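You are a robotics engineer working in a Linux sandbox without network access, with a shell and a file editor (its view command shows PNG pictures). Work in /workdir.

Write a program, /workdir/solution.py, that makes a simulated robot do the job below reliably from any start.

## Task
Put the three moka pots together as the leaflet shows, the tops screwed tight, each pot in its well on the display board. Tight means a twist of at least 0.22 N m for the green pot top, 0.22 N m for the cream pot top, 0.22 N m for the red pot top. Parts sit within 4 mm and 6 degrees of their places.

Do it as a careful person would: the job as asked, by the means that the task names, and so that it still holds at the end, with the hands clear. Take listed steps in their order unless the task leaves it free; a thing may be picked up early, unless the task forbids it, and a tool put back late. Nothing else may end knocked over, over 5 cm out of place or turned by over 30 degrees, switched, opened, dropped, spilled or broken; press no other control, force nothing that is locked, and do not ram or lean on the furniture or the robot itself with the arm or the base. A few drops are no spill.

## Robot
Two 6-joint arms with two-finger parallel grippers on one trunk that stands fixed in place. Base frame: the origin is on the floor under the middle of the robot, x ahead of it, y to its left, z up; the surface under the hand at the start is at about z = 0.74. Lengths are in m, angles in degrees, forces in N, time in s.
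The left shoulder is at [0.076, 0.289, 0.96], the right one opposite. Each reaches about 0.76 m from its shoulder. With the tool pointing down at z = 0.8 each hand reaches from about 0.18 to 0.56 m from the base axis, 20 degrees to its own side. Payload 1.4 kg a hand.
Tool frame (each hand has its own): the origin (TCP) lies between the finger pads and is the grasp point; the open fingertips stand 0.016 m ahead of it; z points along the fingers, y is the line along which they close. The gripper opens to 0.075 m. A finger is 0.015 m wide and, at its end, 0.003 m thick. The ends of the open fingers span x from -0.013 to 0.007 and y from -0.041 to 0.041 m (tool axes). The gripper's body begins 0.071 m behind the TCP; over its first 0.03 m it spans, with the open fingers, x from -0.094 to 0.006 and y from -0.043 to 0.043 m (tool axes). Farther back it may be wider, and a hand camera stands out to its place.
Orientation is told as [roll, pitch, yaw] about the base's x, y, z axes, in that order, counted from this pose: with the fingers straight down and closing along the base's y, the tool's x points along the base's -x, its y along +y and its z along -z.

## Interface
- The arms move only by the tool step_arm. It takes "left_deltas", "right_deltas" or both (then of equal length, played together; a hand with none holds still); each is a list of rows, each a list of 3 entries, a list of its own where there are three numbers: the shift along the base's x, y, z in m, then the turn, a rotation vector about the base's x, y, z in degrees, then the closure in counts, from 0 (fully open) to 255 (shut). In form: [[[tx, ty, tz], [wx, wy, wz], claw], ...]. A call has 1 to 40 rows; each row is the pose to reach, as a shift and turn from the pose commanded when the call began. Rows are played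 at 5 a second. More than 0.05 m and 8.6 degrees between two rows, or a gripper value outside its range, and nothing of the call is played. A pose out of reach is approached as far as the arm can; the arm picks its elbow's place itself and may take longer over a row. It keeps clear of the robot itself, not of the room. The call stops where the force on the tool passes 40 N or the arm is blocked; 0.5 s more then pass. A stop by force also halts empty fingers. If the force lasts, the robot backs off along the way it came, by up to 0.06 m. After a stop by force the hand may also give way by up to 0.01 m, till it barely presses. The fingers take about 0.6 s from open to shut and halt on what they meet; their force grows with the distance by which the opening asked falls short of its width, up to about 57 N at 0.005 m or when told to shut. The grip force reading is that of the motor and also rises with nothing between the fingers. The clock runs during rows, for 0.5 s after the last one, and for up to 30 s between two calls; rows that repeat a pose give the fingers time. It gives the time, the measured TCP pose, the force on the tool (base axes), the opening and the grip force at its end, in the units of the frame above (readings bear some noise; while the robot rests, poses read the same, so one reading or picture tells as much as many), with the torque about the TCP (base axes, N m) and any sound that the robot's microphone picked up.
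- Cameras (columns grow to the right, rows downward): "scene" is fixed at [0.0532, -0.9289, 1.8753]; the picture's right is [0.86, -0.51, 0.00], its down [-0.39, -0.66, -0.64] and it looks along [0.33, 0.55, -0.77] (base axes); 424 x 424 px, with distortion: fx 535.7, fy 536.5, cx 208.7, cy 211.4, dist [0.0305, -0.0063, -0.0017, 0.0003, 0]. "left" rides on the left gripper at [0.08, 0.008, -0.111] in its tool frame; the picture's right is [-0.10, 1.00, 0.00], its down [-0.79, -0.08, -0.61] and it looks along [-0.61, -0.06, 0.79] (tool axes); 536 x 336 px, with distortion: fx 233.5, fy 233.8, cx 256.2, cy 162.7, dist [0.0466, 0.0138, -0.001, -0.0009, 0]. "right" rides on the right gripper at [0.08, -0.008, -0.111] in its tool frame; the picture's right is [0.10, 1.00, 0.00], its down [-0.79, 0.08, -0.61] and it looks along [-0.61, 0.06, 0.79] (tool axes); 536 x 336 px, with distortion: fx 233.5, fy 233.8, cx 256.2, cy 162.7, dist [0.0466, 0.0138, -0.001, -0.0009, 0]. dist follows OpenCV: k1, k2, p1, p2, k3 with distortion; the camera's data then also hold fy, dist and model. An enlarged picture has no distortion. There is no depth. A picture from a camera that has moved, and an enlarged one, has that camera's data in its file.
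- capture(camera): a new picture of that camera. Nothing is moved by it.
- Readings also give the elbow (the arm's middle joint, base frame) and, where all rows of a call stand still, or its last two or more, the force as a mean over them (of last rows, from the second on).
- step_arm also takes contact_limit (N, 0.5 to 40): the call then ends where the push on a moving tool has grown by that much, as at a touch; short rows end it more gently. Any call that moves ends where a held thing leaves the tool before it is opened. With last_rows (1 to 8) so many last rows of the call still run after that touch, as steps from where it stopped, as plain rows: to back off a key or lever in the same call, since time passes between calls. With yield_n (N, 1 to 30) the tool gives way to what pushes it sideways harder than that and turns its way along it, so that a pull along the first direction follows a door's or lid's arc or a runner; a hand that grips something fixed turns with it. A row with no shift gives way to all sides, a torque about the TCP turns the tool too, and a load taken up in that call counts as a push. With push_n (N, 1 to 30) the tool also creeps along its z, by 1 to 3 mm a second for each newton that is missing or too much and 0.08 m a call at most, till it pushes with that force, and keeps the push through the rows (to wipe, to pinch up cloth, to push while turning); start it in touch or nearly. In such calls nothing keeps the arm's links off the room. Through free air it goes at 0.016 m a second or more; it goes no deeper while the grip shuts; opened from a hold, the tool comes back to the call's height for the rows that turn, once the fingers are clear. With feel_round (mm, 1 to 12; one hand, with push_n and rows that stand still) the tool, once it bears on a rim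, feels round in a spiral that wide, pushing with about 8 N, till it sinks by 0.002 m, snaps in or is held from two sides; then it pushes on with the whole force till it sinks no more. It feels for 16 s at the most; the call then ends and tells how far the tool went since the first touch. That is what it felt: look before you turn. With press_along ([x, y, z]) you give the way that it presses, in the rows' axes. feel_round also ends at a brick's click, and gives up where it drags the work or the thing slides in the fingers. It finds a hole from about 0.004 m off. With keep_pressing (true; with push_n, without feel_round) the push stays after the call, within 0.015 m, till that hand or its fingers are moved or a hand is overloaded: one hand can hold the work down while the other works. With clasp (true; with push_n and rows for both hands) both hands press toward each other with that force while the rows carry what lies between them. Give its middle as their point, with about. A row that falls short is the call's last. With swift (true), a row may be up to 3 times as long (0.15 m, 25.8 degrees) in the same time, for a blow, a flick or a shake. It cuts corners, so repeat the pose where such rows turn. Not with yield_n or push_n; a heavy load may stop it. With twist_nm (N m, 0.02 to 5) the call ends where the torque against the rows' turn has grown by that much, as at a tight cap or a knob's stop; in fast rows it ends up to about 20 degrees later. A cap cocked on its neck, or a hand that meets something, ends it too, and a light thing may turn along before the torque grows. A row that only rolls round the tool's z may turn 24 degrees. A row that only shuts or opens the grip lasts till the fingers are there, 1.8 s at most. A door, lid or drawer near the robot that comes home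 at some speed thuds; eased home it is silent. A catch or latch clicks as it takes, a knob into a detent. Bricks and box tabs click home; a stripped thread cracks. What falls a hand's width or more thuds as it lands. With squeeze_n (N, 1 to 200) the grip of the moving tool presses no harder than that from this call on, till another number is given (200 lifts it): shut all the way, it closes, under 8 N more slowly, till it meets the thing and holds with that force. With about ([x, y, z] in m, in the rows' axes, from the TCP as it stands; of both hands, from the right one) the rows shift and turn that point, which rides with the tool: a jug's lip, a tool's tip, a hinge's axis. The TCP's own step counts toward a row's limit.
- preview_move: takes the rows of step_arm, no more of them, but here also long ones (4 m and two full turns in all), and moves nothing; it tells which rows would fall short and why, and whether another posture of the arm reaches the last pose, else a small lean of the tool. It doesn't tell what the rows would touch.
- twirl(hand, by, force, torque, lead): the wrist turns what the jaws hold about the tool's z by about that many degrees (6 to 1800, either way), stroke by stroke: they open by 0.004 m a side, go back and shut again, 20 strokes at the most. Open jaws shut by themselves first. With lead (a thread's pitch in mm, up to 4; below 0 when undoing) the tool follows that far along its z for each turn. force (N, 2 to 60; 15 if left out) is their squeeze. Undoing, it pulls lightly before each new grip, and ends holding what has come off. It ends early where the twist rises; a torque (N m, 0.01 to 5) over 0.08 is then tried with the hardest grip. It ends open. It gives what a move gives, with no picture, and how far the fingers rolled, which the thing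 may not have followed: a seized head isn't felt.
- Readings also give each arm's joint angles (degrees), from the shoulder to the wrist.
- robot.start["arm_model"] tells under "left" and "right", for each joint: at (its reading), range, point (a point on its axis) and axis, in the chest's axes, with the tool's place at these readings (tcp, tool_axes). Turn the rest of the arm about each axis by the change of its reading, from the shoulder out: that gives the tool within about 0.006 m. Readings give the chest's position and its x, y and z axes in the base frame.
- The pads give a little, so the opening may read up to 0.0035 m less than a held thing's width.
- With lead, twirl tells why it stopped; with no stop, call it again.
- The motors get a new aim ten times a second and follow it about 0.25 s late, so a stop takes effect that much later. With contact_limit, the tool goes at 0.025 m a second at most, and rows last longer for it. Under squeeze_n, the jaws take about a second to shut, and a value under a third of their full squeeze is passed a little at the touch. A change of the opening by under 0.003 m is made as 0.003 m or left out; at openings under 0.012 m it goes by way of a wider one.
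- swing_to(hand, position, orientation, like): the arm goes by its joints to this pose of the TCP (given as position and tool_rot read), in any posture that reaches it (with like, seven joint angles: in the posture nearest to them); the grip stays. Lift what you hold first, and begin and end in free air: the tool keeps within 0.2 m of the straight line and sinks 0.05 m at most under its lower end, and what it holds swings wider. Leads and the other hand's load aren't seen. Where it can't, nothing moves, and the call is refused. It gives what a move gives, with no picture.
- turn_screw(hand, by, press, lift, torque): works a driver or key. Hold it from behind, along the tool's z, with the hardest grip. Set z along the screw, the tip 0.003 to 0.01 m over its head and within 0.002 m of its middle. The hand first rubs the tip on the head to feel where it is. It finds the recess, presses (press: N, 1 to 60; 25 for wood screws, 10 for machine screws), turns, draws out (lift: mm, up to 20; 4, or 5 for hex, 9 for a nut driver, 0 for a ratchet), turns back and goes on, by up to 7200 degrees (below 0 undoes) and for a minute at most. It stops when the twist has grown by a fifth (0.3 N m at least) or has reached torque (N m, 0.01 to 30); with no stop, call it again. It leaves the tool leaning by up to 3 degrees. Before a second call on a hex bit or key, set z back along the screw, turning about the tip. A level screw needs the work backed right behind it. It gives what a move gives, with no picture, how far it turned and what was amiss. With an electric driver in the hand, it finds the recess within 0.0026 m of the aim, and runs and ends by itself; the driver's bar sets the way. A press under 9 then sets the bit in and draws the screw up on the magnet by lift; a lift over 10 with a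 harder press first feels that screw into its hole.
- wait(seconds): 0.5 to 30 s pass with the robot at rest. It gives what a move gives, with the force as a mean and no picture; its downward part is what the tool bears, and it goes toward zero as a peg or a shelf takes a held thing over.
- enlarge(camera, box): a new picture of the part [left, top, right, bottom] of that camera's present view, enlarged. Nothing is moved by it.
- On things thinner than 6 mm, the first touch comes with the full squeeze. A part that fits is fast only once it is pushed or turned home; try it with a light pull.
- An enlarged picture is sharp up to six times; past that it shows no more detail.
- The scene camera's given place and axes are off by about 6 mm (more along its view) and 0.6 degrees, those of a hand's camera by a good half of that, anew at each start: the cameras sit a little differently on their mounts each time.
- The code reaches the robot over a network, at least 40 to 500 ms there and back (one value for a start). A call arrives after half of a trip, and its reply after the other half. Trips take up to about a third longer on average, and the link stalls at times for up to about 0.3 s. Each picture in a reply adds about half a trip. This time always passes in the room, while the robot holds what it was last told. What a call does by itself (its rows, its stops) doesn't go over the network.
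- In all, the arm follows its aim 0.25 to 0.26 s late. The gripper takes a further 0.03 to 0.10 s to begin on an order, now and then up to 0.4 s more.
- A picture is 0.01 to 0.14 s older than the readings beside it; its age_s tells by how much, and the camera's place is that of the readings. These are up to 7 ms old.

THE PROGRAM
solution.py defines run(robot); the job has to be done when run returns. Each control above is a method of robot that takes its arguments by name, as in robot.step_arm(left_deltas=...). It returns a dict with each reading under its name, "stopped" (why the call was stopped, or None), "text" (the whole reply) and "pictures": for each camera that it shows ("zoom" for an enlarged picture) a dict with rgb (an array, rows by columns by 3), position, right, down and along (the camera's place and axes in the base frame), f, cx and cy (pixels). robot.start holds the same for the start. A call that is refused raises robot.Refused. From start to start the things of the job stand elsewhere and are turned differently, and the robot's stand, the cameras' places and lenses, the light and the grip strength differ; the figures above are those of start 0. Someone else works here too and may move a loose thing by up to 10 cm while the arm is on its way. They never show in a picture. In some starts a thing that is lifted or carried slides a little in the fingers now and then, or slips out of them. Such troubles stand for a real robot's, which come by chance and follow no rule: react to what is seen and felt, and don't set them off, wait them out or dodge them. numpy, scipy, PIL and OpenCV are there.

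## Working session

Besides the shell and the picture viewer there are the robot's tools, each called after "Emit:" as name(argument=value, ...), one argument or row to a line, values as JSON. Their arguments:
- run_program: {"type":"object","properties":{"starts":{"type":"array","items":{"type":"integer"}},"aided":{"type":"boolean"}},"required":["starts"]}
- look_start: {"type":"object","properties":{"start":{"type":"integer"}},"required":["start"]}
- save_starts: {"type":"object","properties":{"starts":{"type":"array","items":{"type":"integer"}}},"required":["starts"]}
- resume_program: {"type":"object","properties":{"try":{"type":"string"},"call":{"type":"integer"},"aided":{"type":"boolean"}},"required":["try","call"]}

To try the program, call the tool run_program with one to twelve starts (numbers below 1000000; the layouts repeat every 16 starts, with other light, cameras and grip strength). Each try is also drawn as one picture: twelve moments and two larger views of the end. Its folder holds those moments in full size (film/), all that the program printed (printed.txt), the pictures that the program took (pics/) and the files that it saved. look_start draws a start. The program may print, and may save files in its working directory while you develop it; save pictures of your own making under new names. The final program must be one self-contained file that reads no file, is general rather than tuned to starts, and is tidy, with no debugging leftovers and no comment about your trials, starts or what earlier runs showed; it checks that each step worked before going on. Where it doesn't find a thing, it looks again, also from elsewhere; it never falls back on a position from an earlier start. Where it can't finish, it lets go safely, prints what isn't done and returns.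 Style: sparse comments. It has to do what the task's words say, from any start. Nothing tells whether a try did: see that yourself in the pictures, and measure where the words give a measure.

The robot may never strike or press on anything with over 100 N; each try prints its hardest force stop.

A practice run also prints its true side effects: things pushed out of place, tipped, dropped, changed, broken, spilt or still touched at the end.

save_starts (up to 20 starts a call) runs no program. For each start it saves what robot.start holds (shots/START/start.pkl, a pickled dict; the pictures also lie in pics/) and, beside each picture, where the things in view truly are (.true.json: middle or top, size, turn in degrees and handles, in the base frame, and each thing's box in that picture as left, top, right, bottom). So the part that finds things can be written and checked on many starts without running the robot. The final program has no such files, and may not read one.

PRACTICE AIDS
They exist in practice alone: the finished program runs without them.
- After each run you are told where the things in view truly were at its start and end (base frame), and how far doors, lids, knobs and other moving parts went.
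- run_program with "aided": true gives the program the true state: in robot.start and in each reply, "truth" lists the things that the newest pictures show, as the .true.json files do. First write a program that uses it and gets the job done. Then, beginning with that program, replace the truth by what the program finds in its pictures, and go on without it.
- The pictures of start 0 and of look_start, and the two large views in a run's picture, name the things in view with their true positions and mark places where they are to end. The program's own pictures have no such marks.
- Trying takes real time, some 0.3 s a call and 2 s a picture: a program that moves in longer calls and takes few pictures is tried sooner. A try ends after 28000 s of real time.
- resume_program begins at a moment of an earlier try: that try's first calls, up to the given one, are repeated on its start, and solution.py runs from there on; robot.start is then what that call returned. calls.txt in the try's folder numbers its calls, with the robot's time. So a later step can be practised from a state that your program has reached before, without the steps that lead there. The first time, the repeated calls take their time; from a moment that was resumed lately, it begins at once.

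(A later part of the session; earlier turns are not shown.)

```bash
cd /workdir && ls && wc -l src/*
```

```text
build.sh
cal1.py
cal2.py
cal3.py
dev.py
devlib.py
ed.py
embed.py
exp1.py
exp2.py
exp3.py
exp4.py
exp5.py
exp_collect.py
exp_hand.py
exp_survey.py
exp_zoom.py
hand1.py
hand2.py
kin0.py
lay.py
meas0.py
meas1.py
meas2.py
meas3.py
mk.sh
mont.py
off.py
pics
pics.py
rep.py
runs
shots
solution.py
src
start0
t1.py
t10.py
t2.py
t2b.py
t3.py
t4.py
t5.py
t6.py
t7.py
t8.py
t9.py
tmp
xlib.py
   81 src/a_geom.py
  170 src/b_shapes.py
   37 src/b_shapes2.py
  132 src/c_view.py
  223 src/d_model.py
  102 src/e_camera.py
  118 src/f_arm.py
  179 src/g_find.py
  125 src/h_room.py
  178 src/i_plan.py
  254 src/j_job.py
 1599 total
```

```bash
cd /workdir && cat src/i_plan.py
```

```text
# ---------------------------------------------------------------- planning

class Handling:
    """How a part is held, and how it sits on the thing under it; the table is in mm."""

    def __init__(self, room, part):
        shape, pot = part.shape, room.pots[part.shape.size]
        n, h = 1000 * shape.neck, 1000 * shape.height
        under = {"funnel": "boiler", "plate": "funnel", "top": "boiler", "lid": "top"}.get(shape.kind)
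        # fingertips' depth, gap on the part, gap off it, how deep it sits, how far above that it enters and is let go
        *lengths, self.squeeze, self.max_tilt = {
            "boiler": (9, 2 * n, 2 * n + 20, 6, 6, -1, 25, 60),
            "funnel": (5, 2 * n - 2, 2 * n + 18, h - 1.2, h, 4, 15, 60),
            "plate": (5.5, 2 * n - 1.2, 2 * n + 18, 2.8, 3, 0, 7, 40),
            "top": (18, 2.3 * n - 18, 2.3 * n - 33, 4, 10, -1, 200, 40),
            "lid": (13, 16, 40, 5, 5, -0.5, 20, 50),
        }[shape.kind]
        self.depth, self.width, self.free, sunk, self.entry, self.short = np.array(lengths) / 1000
        self.part, self.inside = part, shape.kind == "top"
        self.free = min(self.free, Gripper.opening)
        self.base = pot[under] if under else room.board
        self.offset = (self.base.shape.height - sunk) * UP + (0 if under else Board.wells[shape.size])
        self.press = 0.004

    def stack(self):
        """The things under the seat."""
        things = [self.base]
        while things[-1].parent:
            things.append(things[-1].parent)
        return things

    def seat(self):
        return apply(self.base.pose, self.offset)

    def grasp(self, yaw, tilt):
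        """The hand's pose on the part; a top is held from inside, by its rim."""
        height = self.part.shape.height - (0 if self.inside else self.depth)
        anchor = np.array([0.007, 0, self.depth - Gripper.tip] if self.inside else [0, 0, -Gripper.tip])
        anchor[0] -= 0.0085 * math.sin(tilt)
        R = righting(self.part.pose).T @ rot_z(yaw) @ rot_y(-tilt)
        return pose(apply(self.part.pose, height * UP), R) @ pose(-anchor)

    def rise(self):
        """How far the part stands above the fingertips that hold it."""
        return self.depth + self.part.shape.radius * norm(self.part.pose[:2, 2])

    def holds(self, gap):
        return -0.004 < gap - self.width < (0.006 if self.inside else 0.002)


def upright(in_hand, point, yaw):
    """The hand's pose that stands what it holds upright on a point."""
    R = rot_z(yaw - yaw_of(righting(in_hand))) @ righting(in_hand)
    return pose(point - R @ in_hand[:3, 3], R)


def stations(T, entry):
    """The two poses on the way down to T from which the hand looks."""
    near = above(T, entry + 0.012)
    return near @ pose(0.05 * UP), near


Plan = namedtuple("Plan", "cost arm yaw tilt")
MARGIN = DEG * np.array([5, 5, 9, 3, 20, 6])


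class Planner:
    def __init__(self, room):
        self.room = room
        self.rack = []

    def stance(self, arm, point, hand_at, entry, gap, load, ignore, reserve=1.0):
        """The cost and the yaw of the best way to come down on a point."""
        options = [(math.inf, 0.0)]
        for yaw in arm.chain.heading(point) + DEG * np.arange(-110, 111, 10):
            poses = [hand_at(yaw), *stations(hand_at(yaw), entry)]
            angles = (arm.chain.angles_for(T, reserve * MARGIN) for T in poses if abs(T[2, 1]) < 0.1)
            angles = list(itertools.takewhile(lambda q: q is not None, angles))
            clear = self.room.clearance(poses, gap, load, ignore).min() if len(angles) == len(poses) else 0
            if clear > 0.004 * reserve:
                elbow, lean, roll = np.min(angles, 0)[2] / DEG, *np.abs(angles[0][4:]) / DEG
                options.append((0.1 * roll + 0.3 * lean + 0.5 * max(0, -30 - elbow) + 3000 * max(0, 0.015 - clear), yaw))
        return min(options)

    def put_stance(self, arm, how, in_hand, spot, reserve=1.0):
        point, entry = (how.seat(), how.entry) if spot is None else (spot, 0)
        ignore = [how.part] + (how.stack() if spot is None else [])
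        return self.stance(arm, point, lambda yaw: upright(in_hand, point, yaw), entry,
                           max(how.width, how.free), apply(in_hand, how.part.shape.hull), ignore, reserve)

    def spots(self, how, arm):
        """Free places on the table, those first that are handiest for this arm and for the one at the seat."""
        pts = np.array([(x, y, TABLE) for x in np.arange(0.23, 0.58, 0.02) for y in np.arange(-0.5, 0.5, 0.02)])
        free = [thing.shape.distance(apply(inv(thing.pose), pts)) for thing in self.room.placed() if thing is not how.part]
        free += [np.linalg.norm(pts[:, :2] - xy, axis=1) - 0.09 for xy in self.rack]
        pts = pts[np.min(free, 0) > np.abs(how.part.shape.hull).max() + 0.015]
        bases = [a.chain.base[:2] for a in (arm, self.room.nearest_arm(how.seat()))]
        return sorted(pts, key=lambda p: max(abs(norm(p[:2] - base) - 0.3) for base in bases))[:24:4]

    def taking(self, how):
        """The best grasp that brings a part to its seat or, failing that, to a place for a second grasp."""
        best, part = Plan(math.inf, None, None, None), how.part
        tilts = sorted(range(0 if part.pose[2, 2] > 0.9 else -30, how.max_tilt + 1, 5), key=abs)
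        for spot in [None] + self.spots(how, self.room.nearest_arm(part.at)):
            for tilt, arm in itertools.product(tilts, self.room.arms):
                if abs(tilt) < best.cost:
                    grasp = functools.partial(how.grasp, tilt=tilt * DEG)
                    cost, yaw = self.stance(arm, part.at, grasp, how.rise(), max(how.width, how.free), None, [part, *how.stack()])
                    if abs(tilt) + cost < best.cost:
                        cost += self.put_stance(arm, how, inv(grasp(yaw)) @ part.pose, spot)[0]
                    if abs(tilt) + cost < best.cost:
                        best = Plan(abs(tilt) + cost, arm, yaw, tilt * DEG)
            if best.arm:
                return best
        raise Trouble(f"no way was found to take the {part.shape.name}")

    def putting(self, arm, how, spots):
        """The first of the spots (None is the seat) where the held part can be put, with the yaw for it."""
        for spot in spots:
            cost, yaw = self.put_stance(arm, how, how.part.local, spot, 0.6)
            if cost < math.inf:
                return spot, yaw
        raise Trouble(f"no way was found to put the {how.part.shape.name} down")

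    def beside(self, arm, part, T):
        """A pose near T from which the held part does not hide what lies under T."""
        load = apply(part.local, part.shape.hull)
        for side, back in ((0.1, 0.03), (0.12, 0.08), (0.07, 0)):
            for aside in sorted((T @ pose((0, y, back)) for y in (-side, side)), key=lambda P: norm(P[:3, 3] - arm.pose[:3, 3])):
                if arm.chain.angles_for(aside, MARGIN) is not None and self.room.clearance([aside], arm.gap, load)[0] > 0.025:
                    return aside
        return T

    def turning(self, how):
        """The arm for turning a top on its boiler, with the yaw that a stroke begins at and its length."""
        options = []
        for arm in self.room.arms:
            yaws = arm.chain.heading(how.part.at) + DEG * np.arange(100, -101, -10)
            poses = [[T, stations(T, how.depth)[1]] for T in (how.grasp(yaw, 0) for yaw in yaws)]
            fine = [all(arm.chain.angles_for(T, MARGIN) is not None for T in pair)
                    and self.room.clearance(pair, how.width, None, [how.part]).min() > 0.008 for pair in poses]
            for (run,) in ndimage.find_objects(ndimage.label(fine)[0]):
                span = yaws[run][0] - yaws[run][-1]
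                options.append((span / norm(how.part.at - arm.chain.base), arm, yaws[run][0], span))
        if not options or max(option[3] for option in options) < 60 * DEG:
            raise Trouble(f"no way was found to turn the {how.part.shape.name}")
        return max(options, key=lambda option: option[0])[1:]

    @staticmethod
    def raised(chain, q, z):
        """The angles with the hand lifted to z, and drawn in as far as that needs."""
        T = chain.truly(q)
        if z < T[2, 3] + 0.003:
            return q
        inward = unit((chain.base - T[:3, 3]) * (1, 1, 0))
        tries = (chain.angles_for(pose(d * inward) @ above(T, z - T[2, 3]), MARGIN / 2) for d in np.arange(0, 0.2, 0.01))
        return next((angles for angles in tries if angles is not None), q)

    def route(self, arm, end):
        """The lowest way to these angles that keeps the hand and its load clear of everything."""
        chain, start = arm.chain, arm.chain.solve(arm.command)
        load = next((apply(part.local, part.shape.hull) for part in self.room.parts if part.parent is chain), None)
        ends = np.array([chain.truly(q)[:3, 3] for q in (start, end)])
        best = (-math.inf, None)
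        for z in np.arange(ends[:, 2].min(), 1.06, 0.02):
            stops = [start, self.raised(chain, start, z), self.raised(chain, end, z), end]
            poses = np.array([chain.truly(q) for a, b in zip(stops, stops[1:])
                              for q in np.linspace(a, b, 2 + int(np.abs(b - a).max() / DEG / 2))])
            allowance = np.maximum(0.03 - np.linalg.norm(poses[:, None, :3, 3] - ends, axis=2).min(1), 0)
            clear = (self.room.clearance(poses, arm.gap, load) + allowance).min()
            best = max(best, (clear - 0.02 * (z - 0.9), stops[1:]), key=lambda option: option[0])
            if clear > 0.022:
                break
        if best[0] < 0.006:
            raise Trouble(f"no free way was found for the {arm.name} arm")
        return best[1]
```

```bash
cd /workdir && cat src/j_job.py; cat dev.py
```

```text
# ---------------------------------------------------------------- the job

TIGHT = 0.22
THREAD = 0.006
LOOKOUTS = ((20, 0.22), (10, 0.5), (-25, 0.5), (-55, 0.3), (-25, 0.22))


def folded(arm, swing=50):
    return DEG * np.array([swing * arm.side, -15, 25, -10, 0, 0])


class Job:
    def __init__(self, robot):
        self.room = Room(robot)
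        self.planner = Planner(self.room)
        self.out = None
        self.done = []

    def park(self, arm, swing=50):
        for stop in self.planner.route(arm, folded(arm, swing)):
            arm.bend(stop)
        if self.out is arm:
            self.out = None

    def travel(self, arm, T):
        if self.out not in (None, arm):
            self.park(self.out)
        self.out = arm
        arm.chain.drift(self.room.estimate, 0.03)
        for stop in self.planner.route(arm, arm.chain.solve(arm.aim(T))):
            arm.bend(stop)

    def rise(self, arm, height):
        q = self.planner.raised(arm.chain, arm.chain.solve(arm.command), arm.pose[2, 3] + height)
        arm.line(arm.chain.frames(q)[6], 0.008)

    def look_out(self, arm, heading, reach):
        """Looks from high up at the table, this far from the arm's base."""
        radius = float(np.clip(reach - 0.04, 0.18, 0.38))
        tilt = max(5 * DEG, math.atan2(reach - radius + 0.08, 0.33) - 20 * DEG)
        self.travel(arm, pose(arm.chain.base, rot_z(heading)) @ pose((radius, 0, 0), rot_y(-tilt)))
        return self.room.look(arm)

    def survey(self, wanted):
        room = self.room
        for arm in sorted(room.arms, key=lambda arm: arm is not self.out):
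            self.park(arm, min((50, 80, 110, 135), key=lambda s: room.hidden_by(arm, folded(arm, s)) + 4e-5 * s))
        shots = [room.overview()]
        room.identify(shots, wanted)
        shots += [self.look_out(arm, swing * arm.side * DEG, reach) for arm in room.arms for swing, reach in LOOKOUTS]
        room.identify(shots, wanted)

    def find(self, thing, how):
        """Looks round the thing's last place, then everywhere."""
        room = self.room
        if thing is how.part and thing.local is not None:
            arm = room.nearest_arm(thing.at)
            arm.open_to(Gripper.opening)
            heading, reach = arm.chain.heading(thing.at), norm((thing.at - arm.chain.base)[:2])
            room.retrieve([self.look_out(arm, heading + side / reach, reach + farther)
                           for side, farther in ((0, 0.03), (0.09, -0.05), (0, -0.13), (-0.09, -0.05))], thing, how.seat())
        if thing not in room.known:
            self.survey([other for other in (room.board, *room.parts) if other.parent is None])
        if thing not in room.known:
            raise Trouble(f"the {thing.shape.name} was not found")

    def reach(self, arm, how, yaw, tilt):
        """Brings the fingers down at a part, looking twice on the way."""
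        arm.open_to(how.free)
        self.travel(arm, stations(how.grasp(yaw, tilt), how.rise())[0])
        self.room.look(arm, at=[how.part])
        arm.ease(stations(how.grasp(yaw, tilt), how.rise())[1])
        self.room.look(arm, CLOSE, [how.part])
        grasp = how.grasp(yaw, tilt)
        if self.room.clearance([grasp], arm.gap, None, [how.part, *how.stack()])[0] < 0.002:
            raise Trouble(f"something is in the way at the {how.part.shape.name}")
        arm.creep(above(grasp, 0.006), contact_limit=18)
        arm.creep(grasp, contact_limit=18)

    def hold(self, arm, how):
        arm.grip(Gripper.opening if how.inside else 0, how.squeeze)
        if not how.holds(arm.gap):
            raise Trouble(f"the fingers missed the {how.part.shape.name}")

    def pick(self, how):
        _, arm, yaw, tilt = self.planner.taking(how)
        self.reach(arm, how, yaw, tilt)
        self.hold(arm, how)
        part = how.part.put(inv(arm.pose) @ how.part.pose, spread(1.5, 1.5, 1, 2, 3, 2), arm.chain)
        heights = np.arange(0.02, 0.09, 0.01)
        clear = self.room.clearance([above(arm.pose, h) for h in heights], arm.gap, apply(part.local, part.shape.hull))
        self.rise(arm, heights[np.argmax(clear > 0.004)])

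    def check(self, arm, how, box, *others):
        """Makes sure of the part in the hand, which may have slid."""
        if not how.holds(arm.gap):
            raise Trouble(f"the {how.part.shape.name} slipped")
        self.room.estimate.loosen(how.part, spread(1.5, 0.3, 1.5, 1, 3, 0))
        self.room.look(arm, box, [how.part, *others])

    def place(self, arm, how, spots):
        part = how.part
        spot, yaw = self.planner.putting(arm, how, spots)
        entry, short = (how.entry, how.short) if spot is None else (0, -0.0005)

        def goal():
            return how.seat() if spot is None else spot

        def hand(height=0.0):
            return upright(part.local, goal() + height * UP, yaw)

        if spot is None:
            self.travel(arm, self.planner.beside(arm, part, stations(hand(), entry)[0]))
            self.check(arm, how, None, how.base)
        self.travel(arm, stations(hand(), entry)[0])
        self.check(arm, how, None)
        for _ in range(3):
            arm.ease(stations(hand(), entry)[1])
            self.check(arm, how, CLOSE)
            arm.creep(hand(entry + 0.003))
            arm.creep(hand(short))
            if part.at[2] - goal()[2] > short + 0.0028:
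                arm.stir(0.004)
            if part.at[2] - goal()[2] < short + 0.0028:
                break
        self.let_go(arm, how, goal())
        self.room.look(arm, CLOSE, [part])

    def let_go(self, arm, how, place):
        arm.grip(how.free)
        how.part.put(pose(place, rot_z(yaw_of(how.part.pose))), spread(2, 2, 2.5, 3, 3, 0))
        self.rise(arm, how.depth + 0.012)

    def seated(self, how, height=0.0):
        """Whether the part was seen in its seat; if so, it rides on its base from now on."""
        part = how.part
        local = inv(how.base.pose) @ part.pose
        off = apply(local, part.mark) - part.mark - how.offset - height * UP
        if norm(off[:2]) > 0.0032 or abs(off[2]) > 0.0025 or local[2, 2] < math.cos(4.5 * DEG):
            return False
        part.put(pose(how.offset + (*off[:2], height), rot_z(yaw_of(local))), spread(0.6, 0.6, 0.3, 0.5, 0.5, 0), how.base)
        return True

    def stroke(self, arm, how, yaw, angle):
        """Turns a top clockwise, pressing it down so that its well brakes the boiler; gives the last twist."""
        push, twists = 24 - 2 * how.part.shape.size, []
        self.hold(arm, how)
        turns = np.linspace(0, angle, math.ceil(angle / DEG / 8) + 1)
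        for chunk in np.array_split(turns, math.ceil(len(turns) / 5)):
            arm.play([arm.aim(above(how.grasp(yaw - turn, 0), -how.press)) for turn in chunk])
            how.press = float(np.clip(how.press + (push - arm.force[2]) / 4000, 0.002, 0.025))
            twists.append(arm.torque[2])
        arm.move(how.grasp(yaw - angle, 0))
        arm.grip(how.free)
        how.part.local = how.part.local @ pose(R=rot_z(-angle))
        for thing, cov in ((self.room.board, spread(1, 1, 0, 0, 0, 0.5)), (how.base, spread(1, 1, 0, 0, 0, 0)),
                           (how.part, spread(0.5, 0.5, 1.5, 0.5, 0.5, 0))):
            self.room.estimate.loosen(thing, cov)
        return np.mean(twists[-3:]) - max(arm.torque[2], 0)

    def turn(self, how):
        """Screws a top tight, then turns the whole pot on in its well till the handle points as in the leaflet."""
        arm, yaw, span = self.planner.turning(how)
        self.reach(arm, how, yaw, 0)
        for _ in range(10):
            angle = min(span, self.askew(how) % (2 * math.pi)) if how.tight else span
            how.tight |= self.stroke(arm, how, yaw, angle) > 1.25 * TIGHT
            if how.tight and abs(self.askew(how)) < 2 * DEG:
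                break
            arm.play([arm.aim(how.grasp(y, 0)) for y in np.linspace(yaw - angle, yaw, math.ceil(angle / DEG / 8) + 1)])
            self.room.look(arm, CLOSE, [how.part])
            arm.move(how.grasp(yaw, 0))
        self.rise(arm, how.depth + 0.012)
        yaw = max((yaw, yaw - span), key=lambda y: abs(wrap(yaw_of(how.part.pose) - y)))
        self.travel(arm, stations(how.grasp(yaw, 0), how.depth)[0])
        self.room.look(arm, at=[how.part])

    def askew(self, how):
        return wrap(yaw_of(how.part.pose) - yaw_of(self.room.board.pose))

    def screw(self, how):
        self.turn(how)
        how.tight = how.tight and self.seated(how, -THREAD)
        if not how.tight:
            raise Trouble(f"the {how.part.shape.name} did not screw down")
        for _ in range(2):
            if abs(self.askew(how)) > 4 * DEG:
                self.turn(how)

    def mount(self, how):
        part = how.part
        for _ in range(4):
            for thing in (self.room.board, part):
                if thing not in self.room.known:
                    self.find(thing, how)
            if not part.held:
                if part.parent is how.base or self.seated(how):
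                    return self.screw(how) if how.inside else None
                self.pick(how)
            self.place(self.out, how, [None, *self.planner.spots(how, self.out)])
        raise Trouble(f"the {part.shape.name} did not go into its place")

    def set_down(self, arm, how):
        """Lowers what the hand holds on to a free place, by touch."""
        spot, yaw = self.planner.putting(arm, how, self.planner.spots(how, arm))
        T = upright(how.part.local, spot, yaw)
        self.travel(arm, stations(T, 0)[0])
        with contextlib.suppress(Stopped):
            arm.move(above(T, 0.015), 0.004, contact_limit=10)
            arm.move(above(T, -0.002), 0.004, contact_limit=10)
        self.let_go(arm, how, spot)

    def recover(self, how, last):
        arm, part = self.out, how.part
        if part.held and not how.holds(arm.gap):
            self.room.lose(part.put(pose((*part.at[:2], TABLE)), spread(50, 50, 0, 0, 0, 0)))
        if part.held:
            if last or part not in self.room.known:
                self.set_down(arm, how)
        elif arm:
            arm.grip(how.free)
            self.rise(arm, how.depth + 0.02)

    def attempt(self, how, times):
        for left in range(times, 0, -1):
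            try:
                self.mount(how)
                return self.done.append(how.part)
            except Trouble as trouble:
                print(f"{how.part.shape.name}: {trouble}")
                self.recover(how, left == 1)

    def work(self):
        room = self.room
        self.survey(room.things)
        self.planner.rack = [pot["plate"].at[:2] + (0.03, 0) for pot in room.pots if pot["plate"] in room.known]
        for before, kind in zip((None, *KINDS), KINDS):
            for pot in 2 * room.pots[::-1]:
                if pot[kind] not in self.done and (not before or pot[before] in self.done):
                    self.attempt(Handling(room, pot[kind]), 3)
        if self.out:
            self.park(self.out)


def run(robot):
    job = Job(robot)
    try:
        job.work()
    except Trouble as trouble:
        print(f"stopped: {trouble}")
    missing = [part.shape.name for part in job.room.parts if part not in job.done]
    print("not done: " + ", ".join(missing) if missing else "all three pots are put together")


# ======================= development harness (not part of the solution)
import pickle,time,traceback,sys
np.set_printoptions(precision=1,suppress=True,linewidth=220,sign=' ')
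cv2.setNumThreads(1)
def _tname(n):
    k=n.split()[-1]
    if k=='board': return 'display board'
    if k not in KINDS: return n
    return n.split()[0]+' '+k
def _tpose(t):
    c=np.array(t['centre']);c[2]=t['foot_top_z'][0];R=rot_z(t['yaw']*DEG)
    if 'pot top' in t['name']: c-=R@(.011,0,0)
    return pose(c,R)
class Spy:
    def __init__(s,robot): s.r=robot;s.start=robot.start;s.Refused=robot.Refused;s.truth={};s.n=0;s.pics=0;s.t=0;s.rec=[];s.note(s.start)
    def note(s,r):
        t=r.get('truth');s.t=r.get('t',s.t)
        if t:
            for x in (t['things'] if isinstance(t,dict) else t): s.truth[_tname(x['name'])]=x
        extra={k:v for k,v in r.items() if not k.startswith(('left','right','chest')) and k not in('t','text','pictures','truth','arm_model','stops so far') and v}
        if extra: LOG('EVENT',extra)
        return r
    def __getattr__(s,k):
        def f(**kw):
            s.n+=1;r=getattr(s.r,k)(**kw);s.pics+=bool(r.get('pictures'))
            s.rec.append((k,kw,{**r,'pictures':{c:{**p,'rgb':s.pics} for c,p in r.get('pictures',{}).items()}}))
            return s.note(r)
        return f
_log=[];_S=None
def LOG(*a):
    _log.append(('#%d p%d t%.0f '%(_S.n,_S.pics,_S.t) if _S else '')+' '.join(map(str,a)))
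def _wrap(cls,name,before=None,after=None):
    f=getattr(cls,name)
    def g(*a,**k):
        if before: before(*a,**k)
        try: r=f(*a,**k)
        except Trouble as e:
            if not getattr(e,'told',0): e.told=1;LOG('TROUBLE in',name,e)
            raise
        if after: after(r,*a,**k)
        return r
    setattr(cls,name,g)
def _tilt(T): return math.acos(min(1,T[2,2]))/DEG
def _cmp(t):
    tr=_S.truth.get(t.shape.name);s='%s %s tilt %.1f'%(t.shape.name,t.at*1e3,_tilt(t.pose))+(' yaw %.0f'%(yaw_of(t.pose)/DEG) if t.shape.kind in('top','board','boiler') else '')
    if tr: s+=' | err %s tilt %s yaw %.0f'%((t.at-_tpose(tr)[:3,3])*1e3,tr['tilt'],tr['yaw'])
    return s
def _arm(a): return '%s lag %s %.1f F %s Tz %.2f gap %.1f'%(a.name[0],(a.read[:3,3]-a.command[:3,3])*1e3,rotvec(a.read[:3,:3]@a.command[:3,:3].T)[2]/DEG,a.force,a.torque[2],a.gap*1e3)
_sights={};_tw=[]
def _learned(r,room,*a): _sights.clear();_sights.update(r)
def _looked(r,room,arm,box=None,at=()):
    for t in at: LOG('  see','%.2f %.2f'%_sights.get(t,(0,0))[:2],_cmp(t),'in hand %s'%(t.local[:3,3]*1e3) if t.held else '')
    bad=[t.shape.name+' %.2f'%s.quality for t,s in _sights.items() if s.share>.5 and not s.credible]
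    if bad or not at: LOG('  credible',sum(s.credible for s in _sights.values()),'doubt',bad)
def _identified(r,room,shots,wanted,*a):
    e={t.shape.name:(t.at-_tpose(_S.truth[t.shape.name])[:3,3])*1e3 for t in wanted if t in room.known and t.shape.name in _S.truth}
    LOG('identify',len(shots),'missing',[t.shape.name for t in wanted if t not in room.known],'WRONG '*any(norm(v)>25 for v in e.values())+str([n for n,v in e.items() if norm(v)>25]),'median err',np.median(list(e.values()),0) if e else '')
def _stroked(r,j,arm,how,*a):
    b=_S.truth.get(how.base.shape.name);LOG(' stroke',' '.join('%.0f'%(x/DEG) for x in a[:2]),'%.2f'%r,*_tw[1:],'press %.0f'%(how.press*1e3),'boiler yaw before',b and b['yaw'])
def _seated(r,j,how,*a):
    l=inv(how.base.pose)@how.part.pose;off=apply(l,how.part.mark)-how.part.mark-how.offset
    if norm(off)<.03: LOG(' seated' if r else ' NOT SEATED',how.part.shape.name,_pre[0],'base',_cmp(how.base))
_pre=['']
def _preseat(j,how,*a):
    l=inv(how.base.pose)@how.part.pose;_pre[0]='%s %.1f'%((apply(l,how.part.mark)-how.part.mark-how.offset)*1e3,_tilt(l))
_wrap(Room,'learn',None,_learned);_wrap(Room,'look',None,_looked);_wrap(Room,'identify',None,_identified)
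_wrap(Planner,'taking',None,lambda p,j,how:LOG('PICK',how.part.shape.name,p.arm.name,'tilt %.0f yaw %.0f cost %.0f'%(p.tilt/DEG,p.yaw/DEG,p.cost)))
_wrap(Planner,'putting',None,lambda p,j,*a:LOG(' put',p[0] if p[0] is None else p[0]*1e3,'yaw %.0f'%(p[1]/DEG)))
_wrap(Room,'retrieve',None,lambda r,room,shots,t,s:LOG('retrieve',t in room.known,_cmp(t)))
_wrap(Job,'seated',_preseat,_seated);_wrap(Job,'mount');_wrap(Job,'recover',lambda *a:LOG('RECOVER'));_wrap(Job,'find',lambda j,t,h:LOG('FIND',t.shape.name))
_wrap(Job,'stroke',lambda *a:_tw.clear(),_stroked);_wrap(Job,'turn',lambda j,how:LOG('TURN',how.part.shape.name))
_wrap(Arm,'play',None,lambda r,a,*x,**k:_tw.append('%.2f/%.1f/%.0f'%(a.torque[2],rotvec(a.read[:3,:3]@a.command[:3,:3].T)[2]/DEG,a.force[2])))
_wrap(Arm,'creep',None,lambda r,a,T,**k:LOG('  creep miss',(a.pose[:3,3]-T[:3,3])*1e3,_arm(a)))
_wrap(Arm,'stir',None,lambda r,a,*x:LOG('  STIR',_arm(a)))
_wrap(Job,'hold',None,lambda r,j,a,how:LOG('  hold %.1f'%((a.gap-how.width)*1e3),_arm(a)))
_run=run
def run(robot):
    global _S
    _S=Spy(robot);t0=time.process_time()
    try: _run(_S)
    except Exception: LOG('CRASH',traceback.format_exc());print(traceback.format_exc()[-500:])
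    LOG('END cpu %.0f'%(time.process_time()-t0));open('log.txt','w').write('\n'.join(_log)+'\n')
    pickle.dump((_S.start,_S.rec),open('rec.pkl','wb'))
```

```bash
cd /workdir && cat src/a_geom.py src/b_shapes.py src/b_shapes2.py src/f_arm.py
```

```text
import contextlib
import functools
import itertools
import math
from collections import namedtuple

import cv2
import numpy as np
from scipy import ndimage
from scipy.spatial.transform import Rotation

UP = np.array([0.0, 0.0, 1.0])
DEG = math.pi / 180
CUBE = np.array([(x, y, z) for x in (-1, 1) for y in (-1, 1) for z in (-1, 1)], float)


def rot(v):
    return cv2.Rodrigues(np.asarray(v, float))[0]


def rotvec(R):
    return Rotation.from_matrix(R).as_rotvec()


def rot_x(a):
    return rot((a, 0, 0))


def rot_y(a):
    return rot((0, a, 0))


def rot_z(a):
    return rot((0, 0, a))


def wrap(a):
    return (a + math.pi) % (2 * math.pi) - math.pi


def norm(v):
    return float(np.linalg.norm(v))


def unit(v):
    return np.asarray(v, float) / max(norm(v), 1e-12)


def pose(p=(0, 0, 0), R=None):
    T = np.eye(4)
    T[:3, 3] = p
    if R is not None:
        T[:3, :3] = R
    return T


def inv(T):
    return pose(-T[:3, :3].T @ T[:3, 3], T[:3, :3].T)


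def apply(T, pts):
    return np.asarray(pts) @ T[:3, :3].T + T[:3, 3]


def above(T, height):
    return pose(height * UP) @ T


def yaw_of(T):
    return math.atan2(-T[0, 1], T[1, 1])


def righting(T):
    """The least turn that stands the z axis of a pose upright."""
    axis = np.cross(T[:3, 2], UP)
    return rot(unit(axis) * math.atan2(norm(axis), T[2, 2]))


def blend(A, B, s):
    turn = rot(s * rotvec(B[:3, :3] @ A[:3, :3].T))
    return pose(A[:3, 3] + s * (B[:3, 3] - A[:3, 3]), turn @ A[:3, :3])


# ---------------------------------------------------------------- the things of the job

SIZES = ("small", "medium", "large")
COLOURS = ("green", "cream", "red")
KINDS = ("boiler", "funnel", "plate", "top", "lid")


def circle(r, z, n):
    a = np.linspace(0, 2 * math.pi, n, endpoint=False)
    c, s = np.cos(a), np.sin(a)
    return np.stack([r * c, r * s, z + 0 * a], 1), np.stack([-s, c, 0 * a], 1)


def segment(a, b, n):
    a, b = np.asarray(a, float), np.asarray(b, float)
    return a + np.linspace(0.06, 0.94, n)[:, None] * (b - a), np.tile(unit(b - a), (n, 1))


def polygon(corners, spacing):
    return [(*segment(a, b, int(math.dist(a, b) / spacing)), 1) for a, b in zip(corners, corners[1:] + corners[:1])]


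def joined(pieces):
    return (np.vstack([p[0] for p in pieces]), np.vstack([p[1] for p in pieces]),
            np.concatenate([np.full(len(p[0]), float(p[2])) for p in pieces]))


class Round:
    """A turned part, given in mm as (radius, height) above the middle of its foot."""

    def __init__(self, kind, size):
        self.kind, self.size = kind, size
        self.name = f"{(COLOURS if kind in ('top', 'lid') else SIZES)[size]} {kind}"
        n = 23.5 + 3.5 * size
        paint = ("green", "plain", "red")[size]
        blocks, sides = [], []
        if kind == "boiler":
            h, b = 52 + 8 * size, 32 + 5 * size
            profile = [(0, 0), (b - 2, 0), (b, 2), (b - 0.3, 11), (n + 2.1, h - 13), (n, h - 12),
                       (n, h - 1), (n - 0.8, h), (n - 2.7, h), (n - 2.7, 3), (0, 3)]
            rings = [(n - 2.7, h, 1), (n - 0.8, h, 0.7), (n + 2.1, h - 13, 0.7), (b, 2, 0.3)]
            flanks, sides, patches = [3], [(3, 6)], {"plain": [(n - 1.7, h)]}
        elif kind == "funnel":
            h, cup = 44 + 8 * size, 28.2 + 5 * size
            profile = [(0, 0), (4.5, 0), (4.5, cup - 9), (n - 3.9, cup), (n - 3.9, h - 1.2),
                       (n - 1, h - 1.2), (n - 1, h), (n - 5.3, h), (n - 5.3, cup), (0, cup)]
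            rings = [(n - 5.3, h, 1), (n - 1, h, 1), (n - 3.9, cup, 0.5), (n - 5.3, cup, 0.3)]
            flanks, sides, patches = [1, 2, 3], [(1, 3), (3, 5)], {"plain": [(n - 3, h)]}
        elif kind == "plate":
            h = 7.5
            profile = [(0, 0), (n - 8, 0), (n - 7, 2.6), (n - 0.6, 2.6), (n - 0.6, 6.6), (n - 1.5, h), (0, h)]
            rings = [(n - 7.1, h, 1), (n - 0.6, 6.6, 0.7), (n - 0.6, 2.6, 0.5)]
            flanks, patches = [], {"plain": [(n - 4, h)]}
        elif kind == "top":
            h = 66 + 8 * size
            profile = [(0, 16), (n + 1.2, 16), (n + 1.2, 0), (n + 3.5, 0), (n + 3.5, 18.2), (n + 0.2, 20.3),
                       (n + 7, h), (n + 4.4, h), (n - 1.6, 18.3), (6, 18.3), (3.5, h - 17.6), (0, h - 17.6)]
            rings = [(n + 4.4, h, 1), (n + 7, h, 1), (3.5, h - 17.6, 1), (n + 3.5, 18.2, 0.7),
                     (n + 0.2, 20.3, 0.6), (n + 3.5, 0, 0.3), (n - 1.6, 18.3, 0.5)]
            flanks, patches = [5], {paint: [(n + 3, h - 8), (n, h - 32), (n + 6.5, h - 8), (n + 4, h - 32)]}
            blocks = [(-n - 7, 11, h), (n + 26, 15, h)]
            bends = np.array([(n + 12, 0, h - 10), (n + 25, 0, h - 9.5), (n + 32, 0, h - 18), (n + 34, 0, h - 40)])
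            self.handle = joined([(*segment(a / 1000, b / 1000, 6), 1) for a, b in zip(bends, bends[1:])])[:2]
        else:
            h = 29
            profile = [(0, 0), (n + 2, 0), (n + 3, 5), (n + 7, 5), (n + 7, 7), (8, 14), (8, 24),
                       (7, 27), (4, 28.6), (0, h)]
            rings = [(n + 7, 7, 1), (8, 14, 0.7)]
            flanks, patches = [5], {paint: [(n, 10)], "black": [(7.5, 26)]}
        self.height = h / 1000
        self.profile = np.array(profile) / 1000
        self.radius = self.profile[:, 0].max()
        self.neck = n / 1000
        self.rings = [(r / 1000, z / 1000, w) for r, z, w in rings]
        self.flanks = flanks
        self.patches = [(np.vstack([circle(r, z, 40)[0] for r, z in at]) / 1000, colour) for colour, at in patches.items()]
        self.leans = [math.atan2(*(self.profile[j] - self.profile[i])[::-1]) for i, j in sides]
        self.mark = np.array([0, 0, self.rings[0][1]])
        self.blocks = [(0, self.radius, self.height), *np.divide(blocks, 1000)]
        self.hull = np.vstack([circle(r, 0, 10)[0] + (x, 0, 0) for x, r, _ in self.blocks] + [(0, 0, 0)])

    def distance(self, pts):
        return np.min([np.maximum(np.hypot(pts[..., 0] - x, pts[..., 1]) - r, np.abs(pts[..., 2] - top / 2) - top / 2)
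                       for x, r, top in self.blocks], 0)

    def hides(self, pts, eye):
        """Which of the points (own frame) the body hides from the eye."""
        d = eye - pts
        length = np.linalg.norm(d, axis=1, keepdims=True)
        d = d / length
        (r0, z0), (dr, dz) = self.profile[:-1].T, np.diff(self.profile, axis=0).T
        dz = np.where(dz == 0, 1e-5, dz)
        k = dr / dz
        u, v = r0 + k * (pts[:, 2:] - z0), k * d[:, 2:]
        a = (d[:, :2] ** 2).sum(1, keepdims=True) - v * v + 1e-12
        b = (pts[:, :2] * d[:, :2]).sum(1, keepdims=True) - u * v
        disc = b * b - a * ((pts[:, :2] ** 2).sum(1, keepdims=True) - u * u)
        hit = np.zeros(len(pts), bool)
        for sign in (-1, 1):
            t = (-b + sign * np.sqrt(np.abs(disc))) / a
            s = (pts[:, 2:] + t * d[:, 2:] - z0) / dz
            hit |= ((disc > 0) & (t > 0.0003) & (t < length) & (s >= 0) & (s <= 1)).any(1)
        return hit

    def outline(self, eye, spacing=0.002):
        """Points, tangents and weights of the edges that are seen from the eye."""
        pieces = [(*circle(r, z, max(12, int(2 * math.pi * r / spacing))), w) for r, z, w in self.rings]
        for i in self.flanks:
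            (r0, z0), (r1, z1) = self.profile[i], self.profile[i + 1]
            c = (r0 + (r1 - r0) / (z1 - z0) * (eye[2] - z0)) / max(norm(eye[:2]), 1e-6)
            for side in (-1, 1) if abs(c) < 0.95 else ():
                R = rot_z(math.atan2(eye[1], eye[0]) + side * math.acos(c))
                count = max(2, int((z1 - z0) * norm(eye[:2]) / norm(eye) / spacing))
                pieces.append((*segment(R @ (r0, 0, z0), R @ (r1, 0, z1), count), 0.4))
        pts, tangents, weights = joined(pieces)
        seen = ~self.hides(pts, eye)
        return pts[seen], tangents[seen], weights[seen]


class Board:
    kind, name, patches = "board", "display board", ()
    half = np.array([0.19, 0.06])
    height, floor, radius = 0.018, 0.012, 0.2
    wells = np.array([[-0.135, 0.005, 0], [-0.005, 0.005, 0], [0.13, 0.005, 0]])
    well_radii = (0.0333, 0.0383, 0.0433)
    mark = np.array([0, 0, height])

    def distance(self, pts):
        return np.maximum((np.abs(pts[..., :2]) - self.half).max(-1), pts[..., 2] - self.height)

    def hides(self, pts, eye):
        d = eye - pts
        through = pts + d * ((self.height - pts[:, 2]) / d[:, 2])[:, None]
        open_air = (np.linalg.norm(through[:, None, :2] - self.wells[:, :2], axis=2) < self.well_radii).any(1)
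        return (pts[:, 2] < self.height - 0.0003) & (np.abs(through[:, :2]) < self.half).all(1) & ~open_air

    def outline(self, eye, spacing=0.002):
        pieces = []
        for centre, r in zip(self.wells, self.well_radii):
            pts, tangents = circle(r, self.height, int(4 * r / spacing))
            pieces.append((pts + centre, tangents, 1))
        corners = [(*(self.half * s), self.height) for s in ((1, 1), (-1, 1), (-1, -1), (1, -1))]
        return joined(pieces + polygon(corners, 2 * spacing))


class Leaflet:
    """The slanted card; its origin is the middle of its lower edge."""

    kind, name, patches = "leaflet", "leaflet", ()
    half, lean, depth, height, radius = 0.21, 0.15, 0.193, 0.265, 0.25
    mark = np.array([lean, 0, height]) / 2
    facing = unit((-height, 0, lean))

    def distance(self, pts):
        return np.max([pts @ self.facing, np.abs(pts[..., 1]) - self.half, pts[..., 2] - self.height], 0)

    def corners(self, margin=0.0):
        ends = [self.mark + s * (norm(self.mark) + margin) * unit(self.mark) for s in (-1, -1, 1, 1)]
        return [end + (0, s * (self.half + margin), 0) for end, s in zip(ends, (-1, 1, 1, -1))]

    def hides(self, pts, eye):
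        s = (pts @ self.facing) / ((pts - eye) @ self.facing)
        through = pts + s[:, None] * (eye - pts)
        return (s > 0) & (s < 1) & (np.abs(through[:, 1]) < self.half) & (through[:, 2] < self.height)

    def outline(self, eye, spacing=0.002):
        pts, tangents, weights = joined(polygon(self.corners(), 3 * spacing))
        return pts, tangents, 0.3 * weights


class Gripper:
    """The hand in its own frame: z from the TCP back to the wrist, x away from the camera."""

    kind, radius, mark = "gripper", 0.04, np.zeros(3)
    opening, tip = 0.075, 0.016
    sections = ((-16, 6, 0, 3), (10, 29, 1.3, 7.4), (40, 59, 3, 19.7), (53, 94, 4, 24), (72, 94, 4, 24))
    edges = (((-6.2, 3.4, -13), (-6.2, 6.9, 7), 12), ((-6.2, 8.5, 13), (-6.2, 19.75, 40), 16),
             ((-3, 0, -15.7), (3, 0, -15.7), 3), ((9, 0.1, -11.8), (23, 0.25, 4.45), 10),
             ((-5.8, 0.6, -16.4), (-5.8, 1.9, -16.4), 4))

    def __init__(self, gap):
        self.gap = gap

    def on_finger(self, side, pts):
        return (np.asarray(pts) / 1000 + (0, self.gap / 2, 0)) * (1, side, 1)

    def outline(self, eye, spacing=None):
        return joined([(*segment(*self.on_finger(side, (a, b)), n), 1)
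                       for side in (-1, 1) for a, b, n in self.edges])

    def solids(self):
        """Corners of the convex pieces of the fingers and the body."""
        slices = [[(x, y, z) for x in (-6.2, far) for y in (inner, outer)] for z, far, inner, outer in self.sections]
        pieces = [self.on_finger(side, a + b) for side in (-1, 1) for a, b in zip(slices, slices[1:])]
        return pieces + [np.array([(x, y, z) for x in (-0.007, 0.097) for y in (-0.045, 0.045) for z in (0.056, 0.1)])]

    def balls(self):
        """Centres and radii of balls that make up the hand, its camera and the wrist."""
        plates = [(x, outer, z) for z, far, _, outer in self.sections for x in np.linspace(-6, far, 5)]
        plates += [(a + b) / 2 for a, b in zip(np.array(plates), plates[5:15])]
        balls = [(*p, 0) for side in (-1, 1) for p in self.on_finger(side, plates)]
        balls += [(x, y, 0.08, 0.02) for x in (0.01, 0.045, 0.08) for y in (-0.03, 0, 0.03)]
        balls += [(0.044, 0, z, 0.045) for z in (0.12, 0.16, 0.2, 0.24)]
        balls += [(-0.088, 0, 0.122, 0.026), (-0.045, 0, 0.121, 0.02)]
        return np.hsplit(np.array(balls), [3])


# ---------------------------------------------------------------- the arms

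class Trouble(Exception):
    """A step did not work out."""


class Stopped(Trouble):
    """A move ended early."""


def reading(reply, side):
    return pose(reply[side + "_position"], Rotation.from_euler("xyz", reply[side + "_tool_rot"], True).as_matrix())


def distance(A, B, shift, turn):
    """The way from A to B, counted in steps of this shift (m) or turn (degrees)."""
    return max(norm(B[:3, 3] - A[:3, 3]) / shift, norm(rotvec(B[:3, :3] @ A[:3, :3].T)) / DEG / turn)


class Arm:
    def __init__(self, robot, estimate, name):
        self.robot, self.name, self.side = robot, name, 1 if name == "left" else -1
        self.chain = Chain(estimate, self.side, robot.start["chest position"])
        self.fingers = Frame(estimate, Gripper(Gripper.opening)).put(np.eye(4), np.zeros((6, 6)), self.chain)
        self.note(robot.start)
        self.command, self.claw = self.read, 0
        self.mount = inv(self.read) @ View(robot.start["pictures"][name]).given
        self.camera = Camera(estimate, robot, name).put(self.mount, spread(2.7, 2.7, 3, 0.25, 0.25, 0.25), self.chain)

    def note(self, reply):
        self.read = reading(reply, self.name)
        self.force = np.array(reply[self.name + "_contact_force"])
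        self.torque = np.array(reply[self.name + "_torque"])
        self.gap = self.fingers.shape.gap = reply[self.name + "_finger_gap"]
        self.chain.set(self.chain.solve(self.read))

    @property
    def pose(self):
        return self.chain.pose

    def picture(self, box=None):
        """A picture of the hand's camera, with the fingers measured and then masked."""
        view = self.camera.picture(box)
        self.read = view.given @ inv(self.mount)
        self.chain.set(self.chain.solve(self.read))
        self.camera.measure(view, self.fingers)
        view.cover([apply(inv(self.camera.local), corners) for corners in self.fingers.shape.solids()])
        return view

    def solids(self, q=None):
        """Corners of boxes round the arm's links."""
        frames = self.chain.frames(self.chain.angles if q is None else q)
        joints = [self.chain.base - 0.05 * UP] + [T[:3, 3] for T in frames[1:5]]
        links = [np.vstack([a + 0.04 * CUBE, b + 0.04 * CUBE]) for a, b in zip(joints, joints[1:])]
        hand = [(0.045, 0, 0.1) + CUBE * (0.06, 0.065, 0.115), (-0.05, 0, 0.122) + CUBE * (0.06, 0.03, 0.025)]
        return links + [apply(frames[6], corners) for corners in hand]

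    def play(self, aims, **options):
        """Plays poses, given as they are read, as rows."""
        for k in range(0, len(aims), 40):
            rows = [[(T[:3, 3] - self.command[:3, 3]).tolist(),
                     (rotvec(T[:3, :3] @ self.command[:3, :3].T) / DEG).tolist(), self.claw] for T in aims[k:k + 40]]
            try:
                reply = self.robot.step_arm(**{self.name + "_deltas": rows}, **options)
            except self.robot.Refused as refusal:
                raise Trouble(f"the {self.name} arm refused a move: {refusal}") from None
            self.note(reply)
            self.command = self.read if reply["stopped"] else aims[k:k + 40][-1]
            if reply["stopped"]:
                raise Stopped(reply["stopped"])

    def aim(self, T):
        q = self.chain.angles_for(T)
        if q is None:
            raise Trouble(f"a pose is out of the {self.name} arm's reach")
        return self.chain.frames(q)[6]

    def line(self, aim, step, **options):
        n = max(1, math.ceil(distance(self.command, aim, step, 7)))
        self.play([blend(self.command, aim, (i + 1) / n) for i in range(n)], **options)

    def move(self, T, step=0.02, **options):
        self.line(self.aim(T), step, **options)

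    def ease(self, T):
        """Comes down to T so slowly that the hand trails steadily."""
        over = above(T, 0.01)
        if self.chain.angles_for(over) is not None:
            self.move(over)
        self.move(T, 0.004)

    def stir(self, radius):
        turns = np.linspace(0, 6 * math.pi, 25)
        self.play([pose(rot_z(a) @ (radius * math.sin(a / 6), 0, 0)) @ self.command for a in turns])

    def creep(self, T, **options):
        """Moves slowly by what is left from where the hand is to T."""
        aim = self.aim(T)
        self.line(pose(np.clip(self.command[:3, 3] - self.read[:3, 3], -0.005, 0.005)) @ aim, 0.004, **options)

    def bend(self, q1):
        q0, n = self.chain.solve(self.command), 1
        while np.abs(q1 - q0).max() > 0.2 * DEG:
            aims = [self.chain.frames(q0 + (q1 - q0) * i / n)[6] for i in range(n + 1)]
            worst = max(distance(a, b, 0.04, 8) for a, b in zip(aims, aims[1:]))
            if worst < 1:
                return self.play(aims[1:])
            n = math.ceil(n * worst + 0.01)

    def open_to(self, gap):
        """Sets the opening for the moves to come."""
        self.claw = int(np.clip(round(255 * (1 - gap / Gripper.opening)), 0, 255))

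    def grip(self, gap, squeeze=200):
        self.open_to(gap)
        self.play([self.command], squeeze_n=squeeze)
```

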